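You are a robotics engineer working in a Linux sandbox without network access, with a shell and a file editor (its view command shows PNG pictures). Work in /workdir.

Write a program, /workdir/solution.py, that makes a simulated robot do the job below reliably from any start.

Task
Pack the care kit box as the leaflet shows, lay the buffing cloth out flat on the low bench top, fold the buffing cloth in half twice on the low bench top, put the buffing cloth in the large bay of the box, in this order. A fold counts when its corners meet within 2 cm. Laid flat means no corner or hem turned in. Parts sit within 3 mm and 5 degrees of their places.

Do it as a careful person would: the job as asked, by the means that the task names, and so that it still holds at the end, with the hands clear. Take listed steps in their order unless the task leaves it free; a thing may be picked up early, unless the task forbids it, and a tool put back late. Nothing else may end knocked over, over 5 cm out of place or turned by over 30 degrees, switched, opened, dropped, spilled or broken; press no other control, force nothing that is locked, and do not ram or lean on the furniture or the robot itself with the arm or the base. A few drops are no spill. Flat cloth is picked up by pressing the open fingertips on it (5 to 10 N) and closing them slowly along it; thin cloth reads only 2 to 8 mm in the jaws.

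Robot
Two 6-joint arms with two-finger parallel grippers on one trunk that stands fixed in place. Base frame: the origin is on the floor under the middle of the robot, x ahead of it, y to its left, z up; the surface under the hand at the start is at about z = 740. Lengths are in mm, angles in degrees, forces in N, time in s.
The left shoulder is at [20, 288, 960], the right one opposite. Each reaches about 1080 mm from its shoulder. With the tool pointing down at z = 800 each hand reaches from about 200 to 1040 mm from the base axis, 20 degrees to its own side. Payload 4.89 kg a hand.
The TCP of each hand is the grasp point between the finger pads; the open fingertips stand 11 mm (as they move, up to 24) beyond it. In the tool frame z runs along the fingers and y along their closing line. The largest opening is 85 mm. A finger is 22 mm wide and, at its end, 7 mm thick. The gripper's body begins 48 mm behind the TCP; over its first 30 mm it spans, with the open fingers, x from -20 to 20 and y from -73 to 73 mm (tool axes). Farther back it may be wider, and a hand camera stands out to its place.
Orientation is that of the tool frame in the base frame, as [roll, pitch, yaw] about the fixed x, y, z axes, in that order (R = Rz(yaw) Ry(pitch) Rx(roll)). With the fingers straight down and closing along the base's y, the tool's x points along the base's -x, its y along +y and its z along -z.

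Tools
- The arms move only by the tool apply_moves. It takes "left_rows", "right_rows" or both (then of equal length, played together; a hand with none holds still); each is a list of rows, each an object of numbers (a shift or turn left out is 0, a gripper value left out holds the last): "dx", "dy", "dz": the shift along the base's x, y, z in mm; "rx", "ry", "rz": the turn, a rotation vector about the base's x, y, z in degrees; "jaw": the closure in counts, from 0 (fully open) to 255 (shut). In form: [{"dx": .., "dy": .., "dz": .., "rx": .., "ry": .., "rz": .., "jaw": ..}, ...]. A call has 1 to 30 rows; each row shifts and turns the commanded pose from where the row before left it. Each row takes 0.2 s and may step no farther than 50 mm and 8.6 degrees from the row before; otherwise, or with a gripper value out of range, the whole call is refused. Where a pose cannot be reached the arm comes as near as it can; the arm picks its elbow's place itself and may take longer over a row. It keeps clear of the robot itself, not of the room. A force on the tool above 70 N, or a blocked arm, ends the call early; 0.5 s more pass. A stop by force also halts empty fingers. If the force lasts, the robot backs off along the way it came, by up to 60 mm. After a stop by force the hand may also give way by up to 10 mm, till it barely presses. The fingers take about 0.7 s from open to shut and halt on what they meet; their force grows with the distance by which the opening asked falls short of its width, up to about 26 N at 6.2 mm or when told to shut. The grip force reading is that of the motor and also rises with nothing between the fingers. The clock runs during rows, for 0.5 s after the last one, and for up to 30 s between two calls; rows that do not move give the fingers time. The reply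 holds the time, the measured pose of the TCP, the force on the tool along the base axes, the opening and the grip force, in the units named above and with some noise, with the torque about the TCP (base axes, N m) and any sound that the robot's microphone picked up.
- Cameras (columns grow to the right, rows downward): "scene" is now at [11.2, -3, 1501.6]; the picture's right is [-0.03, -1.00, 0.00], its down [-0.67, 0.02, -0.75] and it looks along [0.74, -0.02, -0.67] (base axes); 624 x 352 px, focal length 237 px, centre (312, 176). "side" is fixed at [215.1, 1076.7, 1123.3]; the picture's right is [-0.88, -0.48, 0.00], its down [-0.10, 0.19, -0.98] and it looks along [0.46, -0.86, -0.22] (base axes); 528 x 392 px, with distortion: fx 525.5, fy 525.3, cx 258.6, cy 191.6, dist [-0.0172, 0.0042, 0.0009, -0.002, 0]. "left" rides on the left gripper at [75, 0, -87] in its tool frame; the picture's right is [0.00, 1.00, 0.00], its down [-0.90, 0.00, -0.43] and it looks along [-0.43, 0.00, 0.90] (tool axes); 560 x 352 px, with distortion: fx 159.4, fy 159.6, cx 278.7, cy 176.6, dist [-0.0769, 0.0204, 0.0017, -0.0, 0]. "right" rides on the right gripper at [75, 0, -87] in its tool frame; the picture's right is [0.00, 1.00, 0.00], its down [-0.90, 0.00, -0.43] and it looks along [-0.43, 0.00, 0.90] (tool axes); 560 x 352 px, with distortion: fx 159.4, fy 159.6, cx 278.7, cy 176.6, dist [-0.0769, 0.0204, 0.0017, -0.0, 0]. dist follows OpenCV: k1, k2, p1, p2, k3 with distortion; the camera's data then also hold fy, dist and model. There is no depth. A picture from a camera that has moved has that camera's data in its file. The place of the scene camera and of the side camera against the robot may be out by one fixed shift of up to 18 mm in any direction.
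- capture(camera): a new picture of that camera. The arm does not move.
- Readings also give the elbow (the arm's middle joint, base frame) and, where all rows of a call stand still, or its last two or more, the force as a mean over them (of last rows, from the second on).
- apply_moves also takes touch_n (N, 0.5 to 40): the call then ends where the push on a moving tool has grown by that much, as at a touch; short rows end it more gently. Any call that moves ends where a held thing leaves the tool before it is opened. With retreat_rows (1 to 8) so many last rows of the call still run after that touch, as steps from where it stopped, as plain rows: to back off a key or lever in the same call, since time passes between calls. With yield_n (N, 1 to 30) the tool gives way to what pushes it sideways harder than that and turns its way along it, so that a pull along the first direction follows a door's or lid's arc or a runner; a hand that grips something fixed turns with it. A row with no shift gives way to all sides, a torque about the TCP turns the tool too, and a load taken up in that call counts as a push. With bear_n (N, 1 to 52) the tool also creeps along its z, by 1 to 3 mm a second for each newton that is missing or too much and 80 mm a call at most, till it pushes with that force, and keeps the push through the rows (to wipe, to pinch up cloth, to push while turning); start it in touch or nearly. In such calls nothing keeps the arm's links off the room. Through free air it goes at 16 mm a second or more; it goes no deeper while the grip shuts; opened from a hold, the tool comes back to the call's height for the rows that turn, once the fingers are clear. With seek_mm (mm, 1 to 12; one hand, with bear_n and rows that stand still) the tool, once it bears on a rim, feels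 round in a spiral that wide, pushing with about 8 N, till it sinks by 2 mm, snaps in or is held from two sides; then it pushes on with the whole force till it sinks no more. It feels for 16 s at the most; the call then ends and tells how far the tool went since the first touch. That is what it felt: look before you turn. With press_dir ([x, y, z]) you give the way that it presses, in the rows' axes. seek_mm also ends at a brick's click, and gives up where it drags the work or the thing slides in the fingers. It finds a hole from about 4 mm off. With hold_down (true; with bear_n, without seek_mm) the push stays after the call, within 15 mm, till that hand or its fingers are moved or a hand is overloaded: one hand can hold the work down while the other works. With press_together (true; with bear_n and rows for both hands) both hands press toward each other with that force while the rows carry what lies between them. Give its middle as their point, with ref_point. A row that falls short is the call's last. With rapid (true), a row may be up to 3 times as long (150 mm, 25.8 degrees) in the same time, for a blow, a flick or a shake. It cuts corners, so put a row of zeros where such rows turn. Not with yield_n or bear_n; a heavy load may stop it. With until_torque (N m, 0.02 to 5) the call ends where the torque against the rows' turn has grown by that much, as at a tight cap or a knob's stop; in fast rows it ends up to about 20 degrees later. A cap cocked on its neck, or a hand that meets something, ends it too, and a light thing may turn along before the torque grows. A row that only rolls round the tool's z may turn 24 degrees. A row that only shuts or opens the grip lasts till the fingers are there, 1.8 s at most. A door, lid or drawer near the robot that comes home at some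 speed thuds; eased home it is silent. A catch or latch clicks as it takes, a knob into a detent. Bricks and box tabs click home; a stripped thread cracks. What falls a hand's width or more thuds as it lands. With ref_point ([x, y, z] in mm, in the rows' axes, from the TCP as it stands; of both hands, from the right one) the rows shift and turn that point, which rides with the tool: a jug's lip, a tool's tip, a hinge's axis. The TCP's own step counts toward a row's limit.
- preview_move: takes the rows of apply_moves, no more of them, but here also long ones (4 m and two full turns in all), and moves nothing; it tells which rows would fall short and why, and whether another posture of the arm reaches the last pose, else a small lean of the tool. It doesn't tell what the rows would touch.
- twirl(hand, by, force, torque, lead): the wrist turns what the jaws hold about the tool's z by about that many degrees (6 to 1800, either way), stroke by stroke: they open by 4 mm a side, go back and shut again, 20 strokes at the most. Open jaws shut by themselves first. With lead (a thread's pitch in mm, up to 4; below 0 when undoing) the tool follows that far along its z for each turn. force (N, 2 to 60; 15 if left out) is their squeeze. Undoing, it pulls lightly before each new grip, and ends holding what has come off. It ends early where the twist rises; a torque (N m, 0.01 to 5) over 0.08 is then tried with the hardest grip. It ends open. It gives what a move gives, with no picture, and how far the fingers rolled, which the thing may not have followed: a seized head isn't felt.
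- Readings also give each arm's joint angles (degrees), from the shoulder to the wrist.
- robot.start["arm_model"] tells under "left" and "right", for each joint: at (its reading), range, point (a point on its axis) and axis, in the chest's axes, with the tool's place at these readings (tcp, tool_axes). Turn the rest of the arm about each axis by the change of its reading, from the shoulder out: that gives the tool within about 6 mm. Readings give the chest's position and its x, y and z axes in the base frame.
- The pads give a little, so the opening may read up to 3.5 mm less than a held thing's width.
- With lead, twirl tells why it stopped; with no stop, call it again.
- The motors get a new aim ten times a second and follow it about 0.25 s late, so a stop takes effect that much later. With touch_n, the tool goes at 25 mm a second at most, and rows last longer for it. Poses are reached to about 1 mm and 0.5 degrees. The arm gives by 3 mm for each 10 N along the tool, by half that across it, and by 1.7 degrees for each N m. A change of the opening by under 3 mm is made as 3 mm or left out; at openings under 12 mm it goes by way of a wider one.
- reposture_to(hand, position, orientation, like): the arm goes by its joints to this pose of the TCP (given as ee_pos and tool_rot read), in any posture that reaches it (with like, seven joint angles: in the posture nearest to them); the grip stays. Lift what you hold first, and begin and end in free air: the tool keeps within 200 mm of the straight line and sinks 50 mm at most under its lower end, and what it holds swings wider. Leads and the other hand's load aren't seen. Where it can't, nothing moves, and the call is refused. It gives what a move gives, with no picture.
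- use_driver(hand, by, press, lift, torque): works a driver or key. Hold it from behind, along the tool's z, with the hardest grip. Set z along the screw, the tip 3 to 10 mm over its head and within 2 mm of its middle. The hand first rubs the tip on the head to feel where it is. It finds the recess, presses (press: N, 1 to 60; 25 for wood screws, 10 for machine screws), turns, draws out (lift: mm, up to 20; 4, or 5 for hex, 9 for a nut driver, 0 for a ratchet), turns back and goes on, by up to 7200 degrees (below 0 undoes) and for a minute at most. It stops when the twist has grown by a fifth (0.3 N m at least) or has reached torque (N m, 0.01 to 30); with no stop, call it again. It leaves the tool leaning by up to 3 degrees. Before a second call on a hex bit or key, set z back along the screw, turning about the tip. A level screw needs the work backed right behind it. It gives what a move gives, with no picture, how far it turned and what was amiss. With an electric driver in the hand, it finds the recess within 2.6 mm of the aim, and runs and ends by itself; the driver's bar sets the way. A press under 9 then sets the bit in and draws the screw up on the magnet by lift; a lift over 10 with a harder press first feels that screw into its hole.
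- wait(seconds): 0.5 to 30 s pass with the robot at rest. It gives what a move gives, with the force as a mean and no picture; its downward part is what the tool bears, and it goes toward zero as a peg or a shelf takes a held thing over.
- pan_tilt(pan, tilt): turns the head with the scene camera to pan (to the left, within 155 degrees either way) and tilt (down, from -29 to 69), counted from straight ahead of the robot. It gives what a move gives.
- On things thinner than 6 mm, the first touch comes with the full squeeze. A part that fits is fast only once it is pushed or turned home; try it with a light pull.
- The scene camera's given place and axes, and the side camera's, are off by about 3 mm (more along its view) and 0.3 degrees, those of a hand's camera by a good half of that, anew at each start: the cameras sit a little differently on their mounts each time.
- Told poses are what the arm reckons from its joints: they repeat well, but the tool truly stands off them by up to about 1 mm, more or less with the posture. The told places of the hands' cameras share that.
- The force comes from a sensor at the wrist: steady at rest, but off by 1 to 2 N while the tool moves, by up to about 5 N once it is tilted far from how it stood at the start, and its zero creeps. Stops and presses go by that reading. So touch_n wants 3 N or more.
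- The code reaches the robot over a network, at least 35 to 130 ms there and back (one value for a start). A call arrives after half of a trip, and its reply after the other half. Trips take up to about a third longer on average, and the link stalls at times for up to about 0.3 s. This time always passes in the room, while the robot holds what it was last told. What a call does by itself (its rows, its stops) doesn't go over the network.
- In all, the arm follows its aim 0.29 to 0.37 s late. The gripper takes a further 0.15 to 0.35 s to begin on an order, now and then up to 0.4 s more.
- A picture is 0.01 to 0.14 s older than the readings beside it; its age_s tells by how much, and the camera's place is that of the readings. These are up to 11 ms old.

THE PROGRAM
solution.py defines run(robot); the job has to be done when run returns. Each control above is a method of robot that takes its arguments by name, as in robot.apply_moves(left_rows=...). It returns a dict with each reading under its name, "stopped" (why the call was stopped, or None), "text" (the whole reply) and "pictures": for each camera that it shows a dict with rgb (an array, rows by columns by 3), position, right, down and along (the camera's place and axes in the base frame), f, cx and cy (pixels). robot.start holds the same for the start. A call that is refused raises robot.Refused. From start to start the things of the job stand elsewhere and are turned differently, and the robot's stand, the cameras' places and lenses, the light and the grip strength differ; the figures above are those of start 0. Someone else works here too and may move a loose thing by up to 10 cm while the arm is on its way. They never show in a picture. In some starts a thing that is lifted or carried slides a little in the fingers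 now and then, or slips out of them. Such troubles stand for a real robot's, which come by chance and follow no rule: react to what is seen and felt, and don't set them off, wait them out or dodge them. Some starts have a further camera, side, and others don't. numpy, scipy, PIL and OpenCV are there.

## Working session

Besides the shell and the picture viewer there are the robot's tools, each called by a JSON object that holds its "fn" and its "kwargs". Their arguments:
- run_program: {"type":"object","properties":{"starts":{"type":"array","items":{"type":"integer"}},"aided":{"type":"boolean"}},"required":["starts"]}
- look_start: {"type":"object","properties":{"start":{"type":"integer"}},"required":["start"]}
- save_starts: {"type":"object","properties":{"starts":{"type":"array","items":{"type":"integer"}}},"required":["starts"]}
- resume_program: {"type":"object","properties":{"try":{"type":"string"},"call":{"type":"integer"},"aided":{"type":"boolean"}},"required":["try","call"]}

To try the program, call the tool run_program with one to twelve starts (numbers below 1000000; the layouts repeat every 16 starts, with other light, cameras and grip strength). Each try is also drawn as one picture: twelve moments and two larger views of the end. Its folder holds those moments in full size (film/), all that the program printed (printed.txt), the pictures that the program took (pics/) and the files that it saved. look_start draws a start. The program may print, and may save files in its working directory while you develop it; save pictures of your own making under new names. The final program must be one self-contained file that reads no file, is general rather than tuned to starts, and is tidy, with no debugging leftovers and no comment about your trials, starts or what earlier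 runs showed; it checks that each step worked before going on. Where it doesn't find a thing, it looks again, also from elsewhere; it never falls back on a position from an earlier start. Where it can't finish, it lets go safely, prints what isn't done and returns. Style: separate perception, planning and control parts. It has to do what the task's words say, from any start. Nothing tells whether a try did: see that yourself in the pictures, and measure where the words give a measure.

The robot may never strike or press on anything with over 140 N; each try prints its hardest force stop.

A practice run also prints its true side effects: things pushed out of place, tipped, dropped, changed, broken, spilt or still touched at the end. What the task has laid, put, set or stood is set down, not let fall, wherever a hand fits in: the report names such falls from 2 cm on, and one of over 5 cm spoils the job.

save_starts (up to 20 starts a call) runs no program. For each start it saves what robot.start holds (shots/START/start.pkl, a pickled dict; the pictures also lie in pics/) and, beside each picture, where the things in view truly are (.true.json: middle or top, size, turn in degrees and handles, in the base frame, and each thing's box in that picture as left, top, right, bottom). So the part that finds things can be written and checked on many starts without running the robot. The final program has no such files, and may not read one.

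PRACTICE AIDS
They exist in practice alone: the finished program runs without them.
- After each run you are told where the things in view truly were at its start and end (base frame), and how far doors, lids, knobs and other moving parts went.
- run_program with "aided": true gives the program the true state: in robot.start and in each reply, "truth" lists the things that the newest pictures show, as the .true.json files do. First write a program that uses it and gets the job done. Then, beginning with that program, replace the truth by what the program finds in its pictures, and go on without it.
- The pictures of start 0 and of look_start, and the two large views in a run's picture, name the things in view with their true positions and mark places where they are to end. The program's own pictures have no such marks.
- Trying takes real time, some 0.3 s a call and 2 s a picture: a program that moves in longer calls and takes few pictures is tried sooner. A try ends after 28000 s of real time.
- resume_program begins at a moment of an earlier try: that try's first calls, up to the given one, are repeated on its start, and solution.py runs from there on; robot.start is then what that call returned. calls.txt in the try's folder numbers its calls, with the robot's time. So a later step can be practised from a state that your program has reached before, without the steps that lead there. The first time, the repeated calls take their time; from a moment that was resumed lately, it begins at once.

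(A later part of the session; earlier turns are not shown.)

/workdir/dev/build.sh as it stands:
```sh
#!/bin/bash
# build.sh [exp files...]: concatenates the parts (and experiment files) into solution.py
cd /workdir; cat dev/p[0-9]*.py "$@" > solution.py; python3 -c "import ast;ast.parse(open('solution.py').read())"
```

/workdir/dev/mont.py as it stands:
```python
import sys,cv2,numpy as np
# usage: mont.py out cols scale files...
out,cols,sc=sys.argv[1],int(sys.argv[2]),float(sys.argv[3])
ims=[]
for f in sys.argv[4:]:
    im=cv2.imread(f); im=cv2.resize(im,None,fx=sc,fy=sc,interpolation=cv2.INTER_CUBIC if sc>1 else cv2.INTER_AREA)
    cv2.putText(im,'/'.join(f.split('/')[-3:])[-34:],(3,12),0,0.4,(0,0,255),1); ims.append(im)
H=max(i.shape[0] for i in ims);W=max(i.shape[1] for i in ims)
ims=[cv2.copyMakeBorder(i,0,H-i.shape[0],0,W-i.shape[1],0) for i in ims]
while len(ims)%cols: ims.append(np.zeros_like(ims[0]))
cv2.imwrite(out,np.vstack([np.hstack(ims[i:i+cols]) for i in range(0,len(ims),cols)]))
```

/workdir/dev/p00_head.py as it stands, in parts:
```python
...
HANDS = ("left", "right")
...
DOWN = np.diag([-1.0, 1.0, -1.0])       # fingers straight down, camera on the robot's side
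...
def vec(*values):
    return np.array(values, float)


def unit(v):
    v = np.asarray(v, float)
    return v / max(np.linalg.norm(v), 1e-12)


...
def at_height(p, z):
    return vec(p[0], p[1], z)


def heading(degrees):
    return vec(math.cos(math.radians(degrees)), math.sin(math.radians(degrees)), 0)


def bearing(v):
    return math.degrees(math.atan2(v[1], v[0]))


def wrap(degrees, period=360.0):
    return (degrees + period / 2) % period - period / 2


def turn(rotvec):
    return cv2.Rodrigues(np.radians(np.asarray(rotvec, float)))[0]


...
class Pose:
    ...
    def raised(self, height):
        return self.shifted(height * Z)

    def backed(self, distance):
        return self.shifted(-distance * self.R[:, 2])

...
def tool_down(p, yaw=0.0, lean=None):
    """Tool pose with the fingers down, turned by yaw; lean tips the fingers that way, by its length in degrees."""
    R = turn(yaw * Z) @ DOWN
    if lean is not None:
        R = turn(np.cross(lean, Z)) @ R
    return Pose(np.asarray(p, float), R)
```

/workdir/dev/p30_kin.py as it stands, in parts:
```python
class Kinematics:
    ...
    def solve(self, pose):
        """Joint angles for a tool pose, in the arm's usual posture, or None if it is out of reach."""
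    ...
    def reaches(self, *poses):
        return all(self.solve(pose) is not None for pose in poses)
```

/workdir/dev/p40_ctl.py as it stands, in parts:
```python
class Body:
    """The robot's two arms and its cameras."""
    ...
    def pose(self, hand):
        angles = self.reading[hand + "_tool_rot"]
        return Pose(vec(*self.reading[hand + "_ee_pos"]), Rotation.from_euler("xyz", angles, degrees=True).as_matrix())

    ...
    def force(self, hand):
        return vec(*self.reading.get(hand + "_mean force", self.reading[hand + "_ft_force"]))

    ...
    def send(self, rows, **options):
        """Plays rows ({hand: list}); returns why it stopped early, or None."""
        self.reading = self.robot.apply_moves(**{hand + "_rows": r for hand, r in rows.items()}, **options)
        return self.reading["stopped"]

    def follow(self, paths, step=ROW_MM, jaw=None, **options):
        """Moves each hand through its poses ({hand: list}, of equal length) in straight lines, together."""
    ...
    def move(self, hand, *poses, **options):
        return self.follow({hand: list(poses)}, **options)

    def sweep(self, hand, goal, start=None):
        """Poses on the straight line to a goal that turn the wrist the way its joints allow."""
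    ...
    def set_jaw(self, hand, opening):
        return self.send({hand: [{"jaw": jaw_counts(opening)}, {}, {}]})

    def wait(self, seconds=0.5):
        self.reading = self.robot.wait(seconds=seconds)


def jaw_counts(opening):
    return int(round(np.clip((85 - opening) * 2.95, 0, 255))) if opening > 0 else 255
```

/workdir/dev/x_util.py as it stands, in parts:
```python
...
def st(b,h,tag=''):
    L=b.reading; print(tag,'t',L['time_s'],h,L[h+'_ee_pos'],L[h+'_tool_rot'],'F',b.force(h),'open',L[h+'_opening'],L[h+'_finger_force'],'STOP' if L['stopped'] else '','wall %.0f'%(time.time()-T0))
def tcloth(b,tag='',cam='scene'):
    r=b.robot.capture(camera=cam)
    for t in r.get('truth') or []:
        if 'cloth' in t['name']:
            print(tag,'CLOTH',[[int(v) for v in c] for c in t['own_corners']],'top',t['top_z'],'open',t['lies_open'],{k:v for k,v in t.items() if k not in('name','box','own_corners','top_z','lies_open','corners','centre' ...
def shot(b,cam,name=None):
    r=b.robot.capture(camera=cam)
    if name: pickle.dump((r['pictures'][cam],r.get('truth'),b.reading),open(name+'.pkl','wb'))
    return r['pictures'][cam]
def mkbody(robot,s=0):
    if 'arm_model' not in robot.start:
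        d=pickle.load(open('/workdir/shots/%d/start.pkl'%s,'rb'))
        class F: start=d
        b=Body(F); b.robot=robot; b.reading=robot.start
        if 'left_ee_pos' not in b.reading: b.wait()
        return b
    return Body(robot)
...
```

View /workdir/pics/a.png

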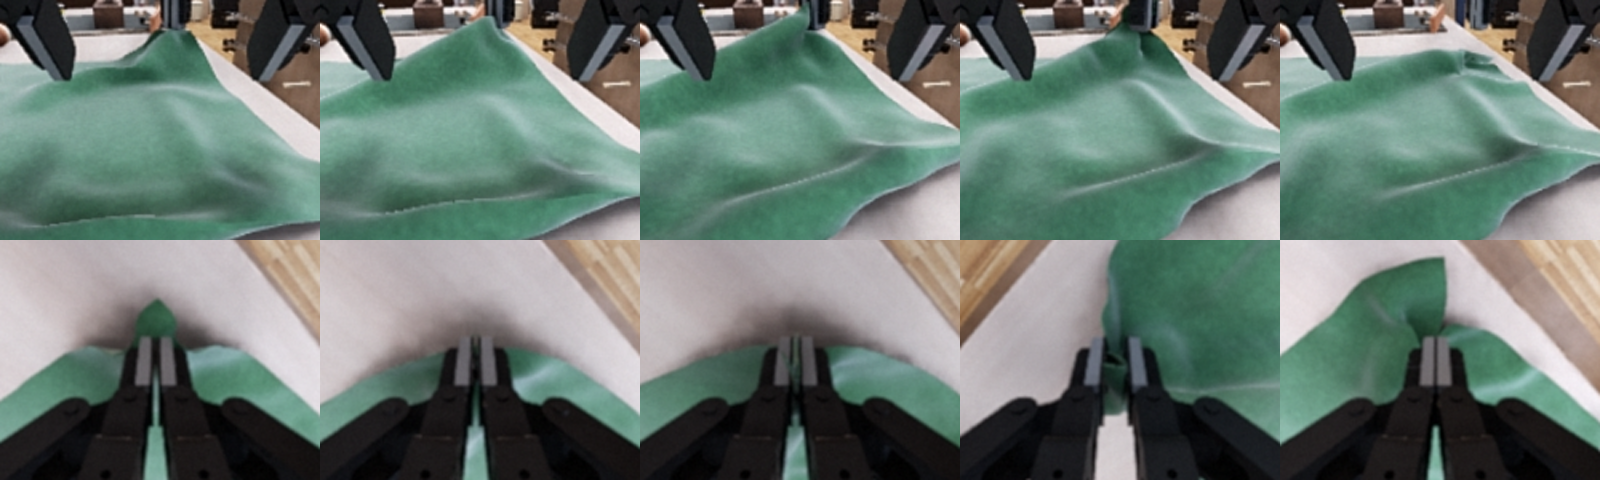

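```bash
cd /workdir
cat > dev/x_cloth.py <<'EOF'
ZB=740.
def tip_pose(p,yaw,lean=None): return tool_down(p,yaw,lean).backed(24)
def things(robot):
    T={t['name']:t for t in robot.start['truth']}
    return T
def reach_pose(b,h,p,yaw,extra=60):
    out=unit((np.array(p)-b.arms[h].base)*vec(1,1,0))
    for ln in (0,5,10,15,20,25,30,35):
        g=tip_pose(p,yaw,ln*out)
        if b.arms[h].reaches(g,g.backed(extra)): return g
def move_box(b,B,goal):
    h='left'
    ws=[Pose(vec(*p),turn(a*Z)@DOWN) for p,a in (([100,0,20],90),([-100,0,20],90),([0,131,20],0),([0,-131,20],0),([100,0,20],-90),([-100,0,20],-90),([0,131,20],180),([0,-131,20],180))]
    y0=bearing(B.R[:,0]); dy=wrap(bearing(goal.R[:,0])-y0)
    mid=vec(790,270,756)
    path=[B,Pose(mid,B.R)]+[Pose(mid,turn((y0+dy*s)*Z)) for s in (.2,.4,.6,.8,1)]+[goal]
    for w in ws:
        q=[b.arms[h].solve(P@w) for P in path]
        if all(x is not None for x in q) and np.abs(np.diff([x[5] for x in q])).max()<100: break
    else: print('no box grip'); return
    g=B@w
    b.move(h,*b.sweep(h,g.backed(50)),jaw=35); b.move(h,g,step=20); b.set_jaw(h,0)
    b.move(h,*[P@w for P in path[1:]],step=25); b.set_jaw(h,35); b.move(h,b.pose(h).raised(100))
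def cpinch(b,h,c,d,opening=40,inset=30,yaw=None,force=6):
    y=bearing(-d) if yaw is None else yaw
    p=at_height(c-inset*d,ZB+1)
    if yaw is None and abs(wrap(y))>100: y=wrap(y+180)
    g=reach_pose(b,h,p,y)
    b.move(h,*b.sweep(h,g.backed(60)),g.raised(10),jaw=opening)
    b.move(h,g.raised(-12),touch_n=4)
    b.send({h:[dict(jaw=int(j)) for j in np.linspace(jaw_counts(opening),255,7)[1:]]+[{}]},bear_n=force,press_dir=[0,0,-1]); st(b,h,'pinch')
    return y
EOF
cat > dev/e6.py <<'EOF'
def run(robot):
    b=mkbody(robot); T=things(robot); bx=T['care kit box']
    B=Pose(vec(*bx['centre']),turn(bx['yaw']*Z))
    if B.p[1]<200: move_box(b,B,Pose(vec(780,320,756),turn(90*Z)))
    c=np.array(T['buffing cloth']['own_corners']); m=vec(*T['buffing cloth']['centre'])
    b.move('left',tool_down([600,50,950]))
    b.move('right',tool_down([m[0],m[1],950])); shot(b,'right','heap')
    yl=cpinch(b,'left',c[0],unit(vec(-1,0,0)),opening=44,inset=28,yaw=0)
    b.move('left',tool_down([690,-130,800],-20),step=20)
    c=tcloth(b,cam='right')
    yr=cpinch(b,'right',c[2],unit(vec(0.25,1,0)),yaw=76)
    b.follow({'left':[tool_down([680,-20,900],-45),tool_down([730,110,1100],-90)],'right':[tool_down([880,-180,900],-10),tool_down([730,-120,1100],-90)]},step=30); st(b,'left'); st(b,'right'); tcloth(b); shot(b,'side')
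    b.follow({'left':[tool_down([730,160,1100],-90)],'right':[tool_down([730,-170,1100],-90)]},step=15); st(b,'left'); st(b,'right'); tcloth(b); shot(b,'side')
    b.follow({'left':[tool_down([880,100,980],-90,5*X),tool_down([690,100,790],-90)],'right':[tool_down([880,-225,980],-90,5*X),tool_down([690,-225,790],-90)]},step=20); st(b,'left'); st(b,'right'); tcloth(b); shot(b,'side')
    b.set_jaw('right',40); b.move('right',b.pose('right').raised(80)); b.move('right',tool_down([850,-130,930],0)); shot(b,'right','tri'); tcloth(b,cam='right'); b.wait()
EOF
dev/build.sh dev/x_util.py dev/x_cloth.py dev/e6.py
```

```text
(no output)
```

{"fn": "run_program", "kwargs": {"starts": [0,2,14,12], "aided": true}}

```text
start 0: the program ran to its end; ended at 41 s after 26 calls; force stops 0; side effects: none; picture: runs/011_start0/film.png
truly, at the start (base frame, mm): care kit box middle [812.0, 246.0, 756.0], turned 163.0 degrees; box divider middle [658.0, -471.0, 762.0], turned -105.0 degrees; well rack middle [750.0, -535.0, 767.0], turned -90.0 degrees; board oil bottle middle [959.0, -512.0, 794.0], turned 79.0 degrees; beeswax tin middle [847.0, -463.0, 769.0], turned 2.0 degrees; wax applicator middle [919.0, -368.0, 754.0], turned 153.0 degrees; sanding cork middle [904.0, -493.0, 776.0], turned -40.0 degrees; buffing cloth middle [836.0, -201.0, 757.0], its own corners [[710.0, -202.0, 743.0], [812.0, -231.0, 741.0], [938.0, -119.0, 741.0], [830.0, -276.0, 741.0]], 27% lying open; low bench top top [1010.0, -200.0, 740.0], turned -90.0 degrees; large bay of the box top [821.0, 276.0, 746.0], turned 163.0 degrees; care kit job board middle [805.0, -535.0, 750.0], turned -90.0 degrees
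truly, at the end (base frame, mm): care kit box middle [812.0, 246.0, 756.0], turned 163.0 degrees; box divider middle [658.0, -471.0, 762.0], turned -105.0 degrees; well rack middle [750.0, -535.0, 767.0], turned -90.0 degrees; board oil bottle middle [959.0, -512.0, 794.0], turned 79.0 degrees; beeswax tin middle [847.0, -463.0, 769.0], turned 2.0 degrees; wax applicator middle [919.0, -368.0, 754.0], turned 153.0 degrees; sanding cork middle [904.0, -493.0, 776.0], turned -40.0 degrees; buffing cloth middle [793.0, -195.0, 755.0], its own corners [[789.0, -144.0, 741.0], [882.0, -220.0, 741.0], [687.0, -242.0, 741.0], [785.0, -131.0, 747.0]], 22% lying open; low bench top top [1010.0, -200.0, 740.0], turned -90.0 degrees; large bay of the box top [821.0, 276.0, 746.0], turned 163.0 degrees; care kit leaflet middle [1203.0, -281.0, 873.0], turned -82.0 degrees; care kit job board middle [805.0, -535.0, 750.0], turned -90.0 degrees
pinch t 9.9 left [721.1, -174.9, 828.2] [-176.8, 3.2, -179.8] F [-0.16 -0.08  0.12] open 0.0 20.9  wall 10
 CLOTH [[710, -202, 743], [812, -231, 741], [938, -119, 741], [830, -276, 741]] top 799.0 open 0.27 {}
pinch t 20.1 right [929.0, -148.1, 765.2] [-175.8, 2.7, -103.8] F [-1.38  0.08  4.77] open 1.6 26.0  wall 28
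 t 25.2 left [729.2, 110.4, 1099.5] [179.9, -0.1, 90.0] F [-0.1 -0.4  0.2] open 0.0 20.8  wall 52
 t 25.2 right [729.7, -120.4, 1098.4] [-179.7, -0.1, 89.8] F [ 0.5  0.1 -0.3] open 1.6 25.6  wall 52
 CLOTH [[793, -127, 741], [799, -134, 853], [727, -148, 1070], [708, -51, 823]] top 1083.0 open 0.11 {}
 t 27.1 left [731.0, 160.4, 1099.7] [-180.0, 0.0, 90.0] F [-0.5 -0.2 -0.3] open 0.0 20.4  wall 60
 t 27.1 right [729.6, -170.0, 1100.0] [179.8, 0.0, 89.9] F [-0.1  0.2  0.1] open 1.6 25.0  wall 60
 CLOTH [[790, -154, 741], [796, -163, 852], [727, -198, 1072], [696, -112, 824]] top 1085.0 open 0.11 {}
 t 33.3 left [688.5, 99.8, 789.7] [180.0, 0.2, 90.1] F [0.1 0.7 0.4] open 0.0 20.1  wall 87
 t 33.3 right [690.3, -224.8, 789.8] [180.0, -0.3, 90.0] F [0.2 0.2 0.6] open 1.6 26.0  wall 87
 CLOTH [[789, -144, 741], [883, -219, 741], [688, -252, 762], [785, -131, 747]] top 793.0 open 0.22 {}
 CLOTH [[789, -144, 741], [882, -220, 741], [687, -242, 741], [785, -131, 747]] top 790.0 open 0.22 {}

start 2: the program ran to its end; ended at 41 s after 26 calls; force stops 0; side effects: none; picture: runs/011_start2/film.png
truly, at the start (base frame, mm): care kit box middle [787.0, 272.0, 756.0], turned 15.0 degrees; box divider middle [630.0, -441.0, 749.0], turned 107.0 degrees; well rack middle [733.0, -365.0, 766.0], turned -91.0 degrees; board oil bottle middle [887.0, -659.0, 757.0], turned 2.0 degrees; beeswax tin middle [915.0, -533.0, 769.0], turned -25.0 degrees; wax applicator middle [898.0, -411.0, 776.0], turned -57.0 degrees; sanding cork middle [818.0, -551.0, 776.0], turned 16.0 degrees; buffing cloth middle [825.0, -179.0, 758.0], its own corners [[716.0, -192.0, 741.0], [812.0, -205.0, 741.0], [925.0, -95.0, 741.0], [829.0, -255.0, 741.0]], 26% lying open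; low bench top top [1010.0, -150.0, 740.0], turned -90.0 degrees; large bay of the box top [795.0, 242.0, 746.0], turned 15.0 degrees; care kit job board middle [805.0, -485.0, 750.0], turned -90.0 degrees
truly, at the end (base frame, mm): care kit box middle [787.0, 272.0, 756.0], turned 15.0 degrees; box divider middle [630.0, -441.0, 749.0], turned 107.0 degrees; well rack middle [733.0, -365.0, 766.0], turned -91.0 degrees; board oil bottle middle [887.0, -659.0, 757.0], turned 2.0 degrees; beeswax tin middle [915.0, -533.0, 769.0], turned -25.0 degrees; wax applicator middle [898.0, -411.0, 776.0], turned -57.0 degrees; sanding cork middle [818.0, -551.0, 776.0], turned 16.0 degrees; buffing cloth middle [791.0, -168.0, 754.0], its own corners [[699.0, -171.0, 741.0], [880.0, -200.0, 742.0], [660.0, -239.0, 742.0], [867.0, -183.0, 741.0]], 29% lying open; low bench top top [1010.0, -150.0, 740.0], turned -90.0 degrees; large bay of the box top [795.0, 242.0, 746.0], turned 15.0 degrees; care kit leaflet middle [1195.0, -150.0, 873.0], turned -90.0 degrees; care kit job board middle [805.0, -485.0, 750.0], turned -90.0 degrees
pinch t 9.4 left [713.6, -144.7, 841.3] [-177.2, 3.0, -179.9] F [-0.03  0.72 -0.01] open 0.0 24.6  wall 10
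 CLOTH [[716, -192, 741], [812, -205, 741], [925, -95, 741], [829, -255, 741]] top 795.0 open 0.26 {}
pinch t 19.8 right [918.3, -123.9, 765.3] [-179.7, 0.2, -103.9] F [-1.54 -0.74  6.58] open 1.9 31.0  wall 30
 t 24.9 left [730.1, 109.9, 1099.3] [179.9, 0.1, 90.2] F [ 0.   0.3 -0.2] open 0.0 24.8  wall 53
 t 24.9 right [729.7, -120.0, 1097.8] [180.0, -0.1, 90.0] F [-0.7 -0.5 -0.3] open 1.9 30.9  wall 53
 CLOTH [[701, -104, 741], [796, -95, 850], [729, -144, 1093], [772, -95, 839]] top 1093.0 open 0.13 {}
 t 26.8 left [729.8, 159.8, 1101.0] [179.9, 0.1, 89.7] F [0.1 0.1 0. ] open 0.0 25.1  wall 61
 t 26.8 right [729.9, -170.3, 1100.6] [180.0, -0.1, 90.1] F [-1.4 -0.1 -0.3] open 1.9 30.8  wall 61
 CLOTH [[707, -158, 741], [794, -134, 851], [729, -194, 1096], [770, -137, 841]] top 1096.0 open 0.12 {}
 t 32.9 left [690.6, 100.1, 789.0] [-179.9, -0.2, 90.1] F [0.2 0.5 0.3] open 0.0 24.8  wall 88
 t 32.9 right [689.0, -225.2, 789.0] [179.8, 0.5, 90.1] F [-0.5 -0.9 -0.4] open 1.9 30.5  wall 88
 CLOTH [[699, -171, 741], [880, -200, 742], [688, -249, 785], [866, -183, 741]] top 785.0 open 0.29 {}
 CLOTH [[699, -171, 741], [880, -200, 742], [660, -239, 742], [867, -183, 741]] top 779.0 open 0.29 {}

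start 14: the program ran to its end; ended at 41 s after 26 calls; force stops 0; side effects: none; picture: runs/011_start14/film.png
truly, at the start (base frame, mm): care kit box middle [781.0, 264.0, 756.0], turned 41.0 degrees; box divider middle [961.0, -585.0, 762.0], turned -177.0 degrees; well rack middle [727.0, -445.0, 767.0], turned -83.0 degrees; board oil bottle middle [904.0, -379.0, 794.0], turned 89.0 degrees; beeswax tin middle [636.0, -527.0, 765.0], turned -12.0 degrees; wax applicator middle [912.0, -449.0, 776.0], turned 28.0 degrees; sanding cork middle [803.0, -455.0, 776.0], turned 176.0 degrees; buffing cloth middle [845.0, -153.0, 758.0], its own corners [[744.0, -181.0, 741.0], [843.0, -177.0, 741.0], [950.0, -52.0, 745.0], [819.0, -217.0, 741.0]], 24% lying open; low bench top top [1010.0, -150.0, 740.0], turned -90.0 degrees; large bay of the box top [801.0, 241.0, 746.0], turned 41.0 degrees
truly, at the end (base frame, mm): care kit box middle [781.0, 264.0, 756.0], turned 41.0 degrees; box divider middle [961.0, -585.0, 762.0], turned -177.0 degrees; well rack middle [727.0, -445.0, 767.0], turned -83.0 degrees; board oil bottle middle [904.0, -379.0, 794.0], turned 89.0 degrees; beeswax tin middle [636.0, -527.0, 765.0], turned -12.0 degrees; wax applicator middle [912.0, -449.0, 776.0], turned 28.0 degrees; sanding cork middle [803.0, -455.0, 776.0], turned 176.0 degrees; buffing cloth middle [845.0, -153.0, 758.0], its own corners [[744.0, -181.0, 741.0], [843.0, -177.0, 741.0], [950.0, -52.0, 745.0], [819.0, -217.0, 741.0]], 24% lying open; low bench top top [1010.0, -150.0, 740.0], turned -90.0 degrees; large bay of the box top [801.0, 241.0, 746.0], turned 41.0 degrees; care kit leaflet middle [1203.0, -162.0, 873.0], turned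 -88.0 degrees; care kit job board middle [805.0, -485.0, 750.0], turned -90.0 degrees
pinch t 12.9 left [728.7, -123.6, 837.9] [-177.5, 2.7, -179.8] F [-0.6  -0.21 -0.22] open 0.0 27.0  wall 12
 CLOTH [[744, -181, 741], [843, -177, 741], [950, -52, 745], [819, -217, 741]] top 789.0 open 0.24 {}
pinch t 19.1 right [879.9, -125.6, 896.2] [-178.9, 4.0, -148.8] F [0.05 0.36 0.71] open 8.2 0.1  wall 20
 t 24.4 left [729.7, 110.0, 1099.7] [180.0, 0.3, 89.8] F [-0.5 -0.1 -1.1] open 0.0 26.1  wall 26
 t 24.4 right [730.2, -120.0, 1100.0] [-179.8, 0.1, 90.3] F [ 0.   0.1 -0.6] open 8.2 0.0  wall 26
 CLOTH [[744, -181, 741], [843, -177, 741], [950, -52, 745], [819, -217, 741]] top 789.0 open 0.24 {}
 t 26.4 left [730.4, 160.0, 1099.7] [-180.0, -0.2, 90.3] F [0.  0.4 0.1] open 0.0 27.1  wall 30
 t 26.4 right [729.2, -170.0, 1099.6] [179.7, 0.2, 89.8] F [0.4 1.1 1. ] open 8.2 0.1  wall 30
 CLOTH [[744, -181, 741], [843, -177, 741], [950, -52, 745], [819, -217, 741]] top 789.0 open 0.24 {}
 t 32.5 left [689.6, 99.2, 789.6] [179.9, -0.1, 89.9] F [-0.1  0.3  0.1] open 0.0 26.9  wall 38
 t 32.5 right [689.0, -225.1, 789.2] [179.8, -0.6, 90.2] F [ 0.3  0.4 -0.1] open 8.2 0.0  wall 38
 CLOTH [[744, -181, 741], [843, -177, 741], [950, -52, 745], [819, -217, 741]] top 789.0 open 0.24 {}
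 CLOTH [[744, -181, 741], [843, -177, 741], [950, -52, 745], [819, -217, 741]] top 789.0 open 0.24 {}

start 12: the program ran to its end; ended at 67 s after 32 calls; force stops 0; side effects: care cloth is still touched; picture: runs/011_start12/film.png
truly, at the start (base frame, mm): care kit box middle [767.0, 103.0, 756.0], turned -172.0 degrees; box divider middle [663.0, -614.0, 762.0], turned 90.0 degrees; well rack middle [734.0, -511.0, 767.0], turned -91.0 degrees; board oil bottle middle [909.0, -418.0, 794.0], turned 87.0 degrees; beeswax tin middle [833.0, -418.0, 769.0], turned -146.0 degrees; wax applicator middle [863.0, -504.0, 776.0], turned -10.0 degrees; sanding cork middle [915.0, -570.0, 776.0], turned 6.0 degrees; buffing cloth middle [845.0, -203.0, 758.0], its own corners [[744.0, -231.0, 741.0], [843.0, -227.0, 741.0], [950.0, -102.0, 745.0], [819.0, -267.0, 741.0]], 24% lying open; low bench top top [1010.0, -200.0, 740.0], turned -90.0 degrees; large bay of the box top [762.0, 134.0, 746.0], turned -172.0 degrees; care kit job board middle [788.0, -512.0, 750.0], turned -92.0 degrees
truly, at the end (base frame, mm): care kit box middle [782.0, 320.0, 756.0], turned 90.0 degrees; box divider middle [663.0, -614.0, 762.0], turned 90.0 degrees; well rack middle [734.0, -511.0, 767.0], turned -91.0 degrees; board oil bottle middle [909.0, -418.0, 794.0], turned 87.0 degrees; beeswax tin middle [833.0, -418.0, 769.0], turned -146.0 degrees; wax applicator middle [863.0, -504.0, 776.0], turned -10.0 degrees; sanding cork middle [915.0, -570.0, 776.0], turned 6.0 degrees; buffing cloth middle [695.0, -1.0, 754.0], its own corners [[669.0, 140.0, 763.0], [787.0, -8.0, 740.0], [675.0, -185.0, 741.0], [681.0, 12.0, 741.0]], 33% lying open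; low bench top top [1010.0, -200.0, 740.0], turned -90.0 degrees; large bay of the box top [813.0, 321.0, 746.0], turned 90.0 degrees; care kit leaflet middle [1199.0, -290.0, 873.0], turned -98.0 degrees; care kit job board middle [788.0, -512.0, 750.0], turned -92.0 degrees
pinch t 32.9 left [764.1, -223.3, 768.1] [-169.7, 11.3, -179.0] F [0.06 1.08 4.51] open 2.3 29.9  wall 54
 CLOTH [[647, -136, 777], [759, -191, 743], [906, -115, 745], [717, -222, 743]] top 810.0 open 0.26 {}
pinch t 44.1 right [899.0, -144.1, 765.6] [180.0, 0.3, -104.1] F [-0.59 -0.1   5.61] open 1.6 29.5  wall 99
 t 49.3 left [729.6, 109.9, 1099.1] [179.9, -0.3, 90.1] F [ 0.1 -0.3  0. ] open 2.3 29.6  wall 131
 t 49.3 right [729.7, -120.2, 1098.7] [-179.7, -0.5, 90.2] F [ 1.  -0.2 -0.6] open 1.6 29.7  wall 131
 CLOTH [[707, 152, 1077], [718, 86, 914], [728, -150, 1074], [679, 59, 989]] top 1105.0 open 0.16 {}
 t 51.5 left [730.3, 157.7, 1099.8] [180.0, 0.5, 90.0] F [-0.1 -7.5 -0.2] open 2.3 29.2  wall 146
 t 51.5 right [730.1, -168.2, 1100.3] [179.9, -0.3, 89.8] F [0.2 7.1 0.4] open 1.6 29.6  wall 146
 CLOTH [[708, 200, 1076], [723, 50, 945], [719, -190, 1078], [693, 53, 1034]] top 1119.0 open 0.18 {}
 t 57.9 left [689.5, 100.4, 790.5] [180.0, 0.1, 89.9] F [ 0.1 -6.2  0.1] open 2.3 29.4  wall 174
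 t 57.9 right [688.7, -224.5, 790.5] [179.6, 0.4, 90.1] F [1.1 6.3 0. ] open 1.6 29.9  wall 174
 CLOTH [[669, 139, 763], [787, -8, 740], [678, -246, 769], [677, -3, 741]] top 808.0 open 0.28 {}
 CLOTH [[669, 140, 763], [787, -8, 740], [675, -185, 741], [681, 12, 741]] top 800.0 open 0.33 {}
```

```bash
cd /workdir; P=runs/011_start12/pics; python3 dev/mont.py pics/b.png 3 0.9 $(ls $P/*side.png | tail -3) $(ls $P/*scene.png | tail -3|head -2) $(ls $P/*right.png | tail -1)
```

```text
(no output)
```

View /workdir/pics/b.png

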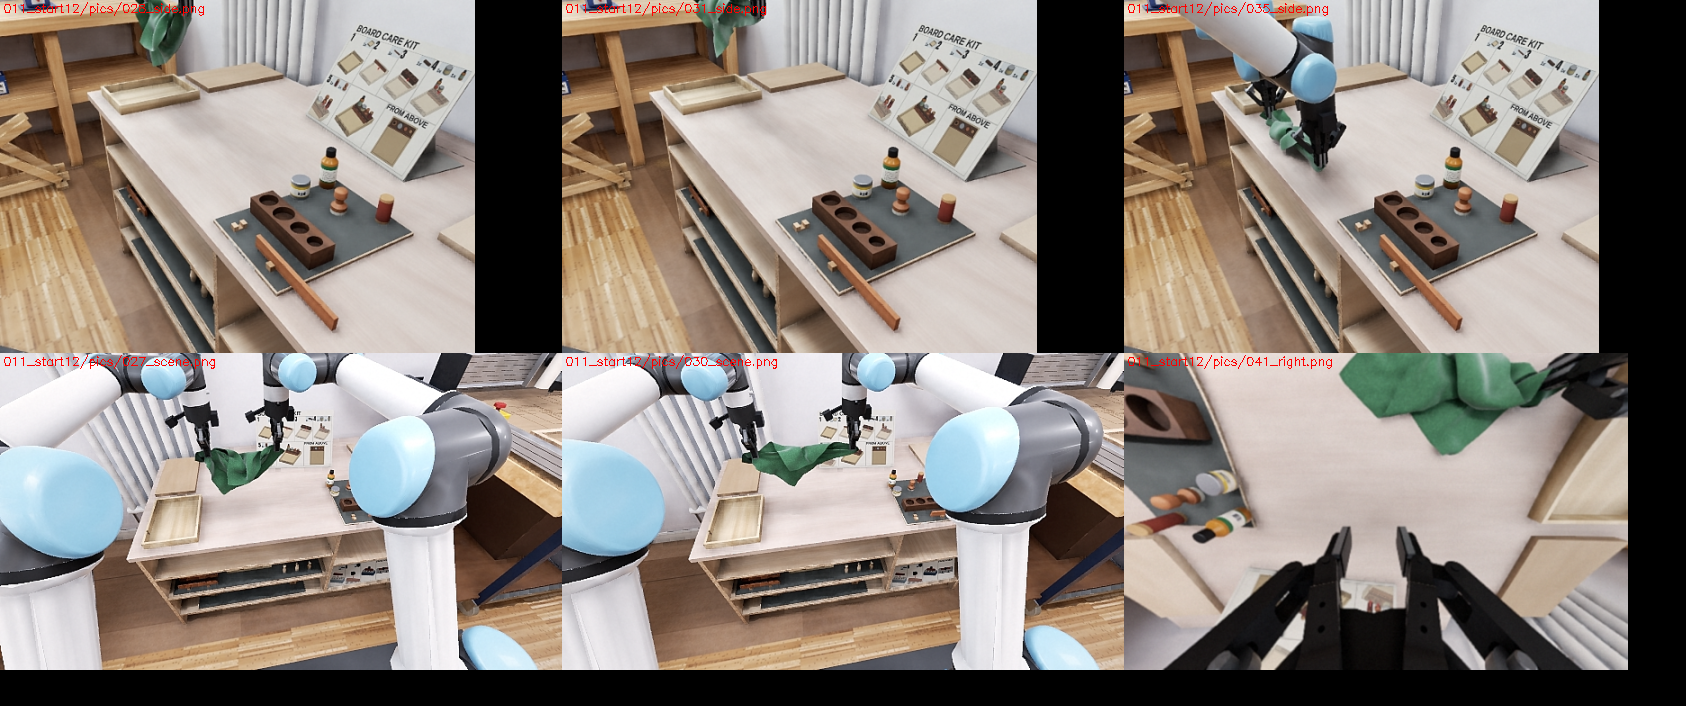

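```bash
cd /workdir; cat >> dev/x_util.py <<'EOF'
LOG=open('log.txt','w')
def log(*a): print(*a,file=LOG,flush=True)
_send=Body.send
def send(self,rows,**o):
    r=_send(self,rows,**o); L=self.reading
    extra=[l for l in L['text'].split('\n') if not l.startswith(('left_','right_','time_s','chest','head')) and 'joints allow' not in l]
    log('   .',L['time_s'],{h:(L[h+'_ee_pos'],L[h+'_opening'],L[h+'_finger_force'],[round(float(v),1) for v in self.force(h)]) for h in rows},o if o else '',' | '.join(extra)[:300])
    return r
Body.send=send
EOF
cat > dev/x_cloth2.py <<'EOF'
def corner_dirs(c):
    m=c.mean(0); return [unit((p-m)*vec(1,1,0)) for p in c]
def pinch2(b,P,opening=40,inset=30,force=6):
    # P: {hand:(corner,outward)}
    G={};Yw={}
    for h,(c,d) in P.items():
        y=bearing(-d)
        if abs(wrap(y))>100: y=wrap(y+180)
        G[h]=reach_pose(b,h,at_height(c-inset*d,ZB+1),y); Yw[h]=y
    b.follow({h:[G[h].backed(70),G[h].raised(10)] for h in G},jaw=opening)
    for h in G:
        b.move(h,G[h].raised(-12),touch_n=4)
    for h in G:
        b.send({h:[dict(jaw=int(j)) for j in np.linspace(jaw_counts(opening),255,7)[1:]]+[{}]},bear_n=force,press_dir=[0,0,-1]); st(b,h,'pinch')
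    return Yw
def rp(b,h,p,yaw): return reach_pose(b,h,vec(*p),yaw,extra=10)
def unpinch(b,opening=40,force=3):
    for h in HANDS:
        b.move(h,b.pose(h).raised(-25),touch_n=3)
    for h in HANDS:
        b.send({h:[dict(jaw=int(j)) for j in np.linspace(255,jaw_counts(opening),5)[1:]]+[{}]},bear_n=force,press_dir=[0,0,-1])
    b.follow({h:[b.pose(h).raised(60)] for h in HANDS},step=20)
EOF
cat > dev/e7.py <<'EOF'
def run(robot):
    b=mkbody(robot)
    c=tcloth(b); d=corner_dirs(c)
    b.move('right',tool_down([800,-300,900]))
    Yw=pinch2(b,{'left':(c[1],d[1]),'right':(c[2],d[2])})
    def both(x,z,w,yc=-110): return {'left':rp(b,'left',[x,yc+w,z],45),'right':rp(b,'right',[x,yc-w,z],-45)}
    def path(*L,**k): return b.follow({h:[l[h] for l in L] for h in HANDS},**k)
    path(both(900,790,115,-130),both(790,1000,115),both(680,1060,115),step=30); tcloth(b)
    path(both(680,1060,140),touch_n=3,step=4); st(b,'left'); st(b,'right'); tcloth(b); shot(b,'side')
    w=(b.pose('left').p[1]-b.pose('right').p[1])/2-2; print('w',w)
    path(both(640,1005,w),both(905,770,w),both(925,752,w),step=20); tcloth(b)
    unpinch(b); tcloth(b)
    b.follow({'left':[tool_down([600,200,950])],'right':[tool_down([830,-110,980])]},jaw=85); shot(b,'right','flat'); b.wait()
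EOF
dev/build.sh dev/x_util.py dev/x_cloth.py dev/x_cloth2.py dev/e7.py
```

```text
(no output)
```

{"fn": "resume_program", "kwargs": {"try": "007_start0", "call": 34, "aided": true}}

```text
start 0: the program ran to its end; ended at 87 s after 23 calls; force stops 0; side effects: none; picture: runs/012_start0/film.png
truly, at the start (base frame, mm): care kit box middle [812.0, 246.0, 756.0], turned 163.0 degrees; box divider middle [658.0, -471.0, 762.0], turned -105.0 degrees; well rack middle [750.0, -535.0, 767.0], turned -90.0 degrees; board oil bottle middle [959.0, -512.0, 794.0], turned 79.0 degrees; beeswax tin middle [847.0, -463.0, 769.0], turned 2.0 degrees; wax applicator middle [919.0, -368.0, 754.0], turned 153.0 degrees; sanding cork middle [904.0, -493.0, 776.0], turned -40.0 degrees; buffing cloth middle [836.0, -201.0, 757.0], its own corners [[710.0, -202.0, 743.0], [812.0, -231.0, 741.0], [938.0, -119.0, 741.0], [830.0, -276.0, 741.0]], 27% lying open; low bench top top [1010.0, -200.0, 740.0], turned -90.0 degrees; large bay of the box top [821.0, 276.0, 746.0], turned 163.0 degrees; care kit job board middle [805.0, -535.0, 750.0], turned -90.0 degrees
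truly, at the end (base frame, mm): care kit box middle [812.0, 246.0, 756.0], turned 163.0 degrees; box divider middle [658.0, -471.0, 762.0], turned -105.0 degrees; well rack middle [750.0, -535.0, 767.0], turned -90.0 degrees; board oil bottle middle [959.0, -512.0, 794.0], turned 79.0 degrees; beeswax tin middle [847.0, -463.0, 769.0], turned 2.0 degrees; wax applicator middle [919.0, -368.0, 754.0], turned 153.0 degrees; sanding cork middle [904.0, -493.0, 776.0], turned -40.0 degrees; buffing cloth middle [762.0, -227.0, 752.0], its own corners [[719.0, -164.0, 741.0], [665.0, -264.0, 741.0], [945.0, -274.0, 750.0], [670.0, -315.0, 741.0]], 32% lying open; low bench top top [1010.0, -200.0, 740.0], turned -90.0 degrees; large bay of the box top [821.0, 276.0, 746.0], turned 163.0 degrees; care kit leaflet middle [1203.0, -281.0, 873.0], turned -82.0 degrees
 CLOTH [[653, -52, 741], [922, 10, 741], [945, -278, 741], [651, -270, 741]] top 764.0 open 0.87 {}
pinch t 55.1 left [899.6, -11.1, 766.0] [-170.2, 1.9, -129.3] F [-0.54 -0.22  2.94] open 0.0 20.8  wall 21
pinch t 59.3 right [922.6, -258.2, 764.7] [179.8, 0.1, 139.5] F [-0.12  0.31  6.43] open 1.9 26.3  wall 34
 CLOTH [[667, -128, 741], [661, -226, 810], [703, -249, 1063], [666, -279, 826]] top 1068.0 open 0.13 {}
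 t 65.7 left [680.4, 30.1, 1084.1] [-179.9, 0.1, -135.0] F [-0.1 -0.1  0.1] open 0.0 21.2  wall 56
 t 65.7 right [679.7, -249.7, 1084.1] [180.0, -0.2, 135.1] F [-0.3  0.3  0.2] open 1.9 25.7  wall 56
 CLOTH [[668, -158, 741], [650, -263, 813], [703, -273, 1065], [700, -273, 826]] top 1070.0 open 0.13 {}
w 137.9
 CLOTH [[718, -164, 741], [667, -262, 741], [948, -272, 757], [675, -315, 741]] top 782.0 open 0.31 {}
 CLOTH [[719, -164, 741], [665, -264, 741], [945, -274, 750], [670, -315, 741]] top 782.0 open 0.32 {}
```

```bash
cd /workdir; R=$(ls -d runs/* | tail -1); tail -1 $R/calls.txt; grep -v "] *$\|}  *$" $R/log.txt | cut -c1-330; P=$R/pics; python3 dev/mont.py pics/b.png 3 0.9 $(ls $P/*side.png | tail -1) $(ls $P/*scene.png | tail -3|head -1) $(ls $P/*right.png | tail -1)
```

```text
57 87.2 s wait
   . 51.1 {'left': ([899.6, -11.1, 768.2], 41.3, 0.0, [0.0, -0.3, 1.9])} {'touch_n': 4} stopped in row 1 (left hand): the force on the tool changed by as much as was asked; the commanded pose now lies on the row's line, as far along as the tool got
   . 52.6 {'right': ([921.8, -258.0, 763.3], 40.3, 0.9, [-0.5, 0.0, 0.9])} {'touch_n': 4} stopped in row 1 (right hand): the force on the tool changed by as much as was asked; the commanded pose now lies on the row's line, as far along as the tool got
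   . 73.4 {'left': ([921.0, 29.5, 764.8], 0.0, 21.0, [-0.3, -0.7, 2.1])} {'touch_n': 3} stopped in row 1 (left hand): the force on the tool changed by as much as was asked; the commanded pose now lies on the row's line, as far along as the tool got
   . 74.9 {'right': ([924.6, -247.9, 765.5], 1.9, 25.9, [-0.4, -0.5, 1.5])} {'touch_n': 3} stopped in row 1 (right hand): the force on the tool changed by as much as was asked; the commanded pose now lies on the row's line, as far along as the tool got
```

View /workdir/pics/b.png

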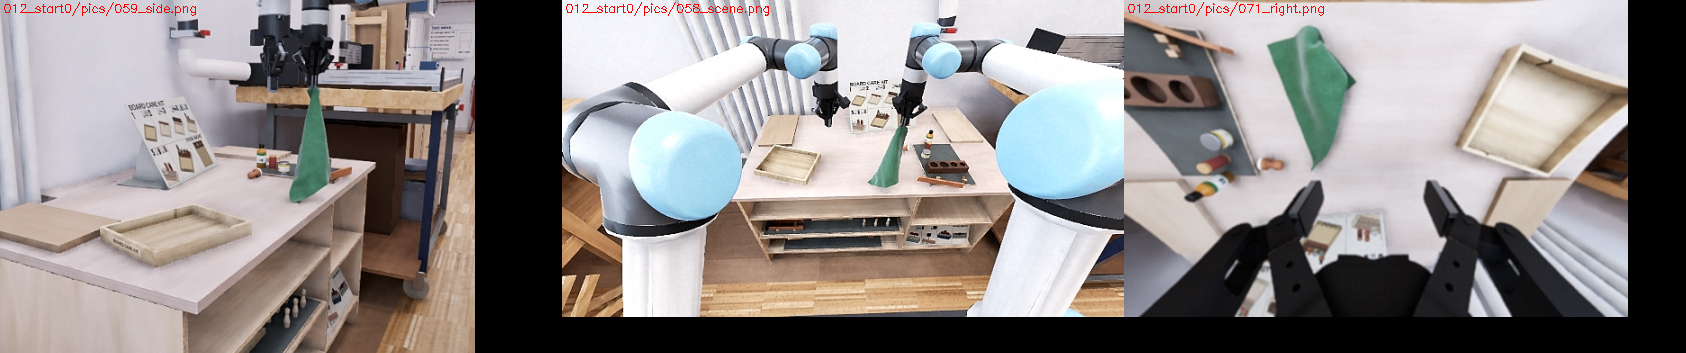

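```bash
cd /workdir
cat > dev/x_cloth2.py <<'EOF'
def lean_pose(b,h,p,yaw,extra=60,lean0=0):
    out=heading(yaw); out=out*np.sign(out@(np.array(p)-b.arms[h].base))
    for ln in range(lean0,46,3):
        g=tip_pose(p,yaw,ln*out)
        if b.arms[h].reaches(g,g.raised(extra)): return g
def pinch2(b,G,opening=40,force=6):
    b.follow({h:[G[h].raised(50),G[h].raised(10)] for h in G},jaw=opening)
    for h in G:
        b.move(h,G[h].raised(-12),touch_n=4)
    for h in G:
        b.send({h:[dict(jaw=int(j)) for j in np.linspace(jaw_counts(opening),255,7)[1:]]+[{}]},bear_n=force,press_dir=[0,0,-1]); st(b,h,'pinch')
def unpinch(b,H=HANDS,opening=40,force=3):
    for h in H:
        b.move(h,b.pose(h).raised(-25),touch_n=3)
    for h in H:
        b.send({h:[dict(jaw=int(j)) for j in np.linspace(255,jaw_counts(opening),5)[1:]]+[{}]},bear_n=force,press_dir=[0,0,-1])
    b.follow({h:[b.pose(h).raised(60)] for h in H},step=20)
def path(b,*L,**k): return b.follow({h:[l[h] for l in L] for h in L[0]},**k)
EOF
cat > dev/e7.py <<'EOF'
def run(robot):
    b=mkbody(robot)
    c=tcloth(b); e=unit(c[1]-c[2]); n=np.cross(e,Z); yaw=bearing(n)
    b.move('right',tool_down([800,-300,900]))
    pinch2(b,{'left':lean_pose(b,'left',c[1]-26*e-12*n,yaw),'right':lean_pose(b,'right',c[2]+26*e-12*n,yaw)})
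    shot(b,'left'); shot(b,'right')
    def both(x,z,w,yc=-90): return {'left':lean_pose(b,'left',[x,yc+w,z],0,5),'right':lean_pose(b,'right',[x,yc-w,z],0,5)}
    path(b,both(900,790,112,-130),both(790,1000,112),both(680,1060,112),step=30); tcloth(b)
    path(b,both(680,1060,140),touch_n=3,step=4); st(b,'left'); st(b,'right'); tcloth(b); shot(b,'side')
    w=(b.pose('left').p[1]-b.pose('right').p[1])/2-2; print('w',w)
    path(b,both(640,1005,w),both(905,770,w),both(925,752,w),step=20); tcloth(b)
    unpinch(b); tcloth(b)
    b.follow({'left':[tool_down([600,200,950])],'right':[tool_down([830,-110,980])]},jaw=85); shot(b,'right','flat'); b.wait()
EOF
dev/build.sh dev/x_util.py dev/x_cloth.py dev/x_cloth2.py dev/e7.py
```

```text
(no output)
```

{"fn": "resume_program", "kwargs": {"try": "007_start0", "call": 34, "aided": true}}

```text
start 0: the program ran to its end; ended at 90 s after 25 calls; force stops 0; side effects: none; picture: runs/013_start0/film.png
truly, at the start (base frame, mm): care kit box middle [812.0, 246.0, 756.0], turned 163.0 degrees; box divider middle [658.0, -471.0, 762.0], turned -105.0 degrees; well rack middle [750.0, -535.0, 767.0], turned -90.0 degrees; board oil bottle middle [959.0, -512.0, 794.0], turned 79.0 degrees; beeswax tin middle [847.0, -463.0, 769.0], turned 2.0 degrees; wax applicator middle [919.0, -368.0, 754.0], turned 153.0 degrees; sanding cork middle [904.0, -493.0, 776.0], turned -40.0 degrees; buffing cloth middle [836.0, -201.0, 757.0], its own corners [[710.0, -202.0, 743.0], [812.0, -231.0, 741.0], [938.0, -119.0, 741.0], [830.0, -276.0, 741.0]], 27% lying open; low bench top top [1010.0, -200.0, 740.0], turned -90.0 degrees; large bay of the box top [821.0, 276.0, 746.0], turned 163.0 degrees; care kit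 job board middle [805.0, -535.0, 750.0], turned -90.0 degrees
truly, at the end (base frame, mm): care kit box middle [812.0, 246.0, 756.0], turned 163.0 degrees; box divider middle [658.0, -471.0, 762.0], turned -105.0 degrees; well rack middle [750.0, -535.0, 767.0], turned -90.0 degrees; board oil bottle middle [959.0, -512.0, 794.0], turned 79.0 degrees; beeswax tin middle [847.0, -463.0, 769.0], turned 2.0 degrees; wax applicator middle [919.0, -368.0, 754.0], turned 153.0 degrees; sanding cork middle [904.0, -493.0, 776.0], turned -40.0 degrees; buffing cloth middle [796.0, -80.0, 742.0], its own corners [[658.0, 59.0, 741.0], [930.0, 41.0, 741.0], [943.0, -221.0, 741.0], [648.0, -223.0, 741.0]], 96% lying open; low bench top top [1010.0, -200.0, 740.0], turned -90.0 degrees; large bay of the box top [821.0, 276.0, 746.0], turned 163.0 degrees; care kit leaflet middle [1203.0, -281.0, 873.0], turned -82.0 degrees
 CLOTH [[653, -52, 741], [922, 10, 741], [945, -278, 741], [651, -270, 741]] top 764.0 open 0.87 {}
pinch t 55.4 left [907.8, -18.0, 767.2] [180.0, 12.1, -175.6] F [-0.38 -0.03  6.29] open 1.9 25.9  wall 19
pinch t 64.6 right [931.6, -250.1, 765.0] [179.7, 0.4, -175.2] F [-0.38  5.06  6.1 ] open 6.4 4.8  wall 46
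 CLOTH [[675, 52, 825], [689, 22, 1040], [694, -205, 1056], [652, -212, 809]] top 1069.0 open 0.2 {}
 t 70.4 left [679.4, 23.0, 1082.6] [-179.9, -0.1, -179.8] F [-0.2 -3.6  0.4] open 1.9 25.6 STOP wall 68
 t 70.4 right [679.4, -204.8, 1082.1] [-180.0, -0.4, 179.8] F [ 0.8  3.7 -0.3] open 1.9 25.6 STOP wall 68
 CLOTH [[683, 45, 827], [689, 23, 1040], [694, -206, 1056], [663, -212, 809]] top 1069.0 open 0.2 {}
w 111.9
 CLOTH [[658, 59, 741], [929, 23, 740], [940, -203, 749], [648, -223, 741]] top 763.0 open 0.92 {}
 CLOTH [[658, 59, 741], [930, 41, 741], [943, -221, 741], [648, -223, 741]] top 758.0 open 0.96 {}
```

```bash
cd /workdir; R=$(ls -d runs/* | tail -1); tail -1 $R/calls.txt; P=$R/pics; python3 dev/mont.py pics/b.png 4 0.7 $(ls $P/*left.png | tail -1) $(ls $P/*right.png | tail -2) $(ls $P/*side.png | tail -1)
```

```text
59 90.3 s wait
```

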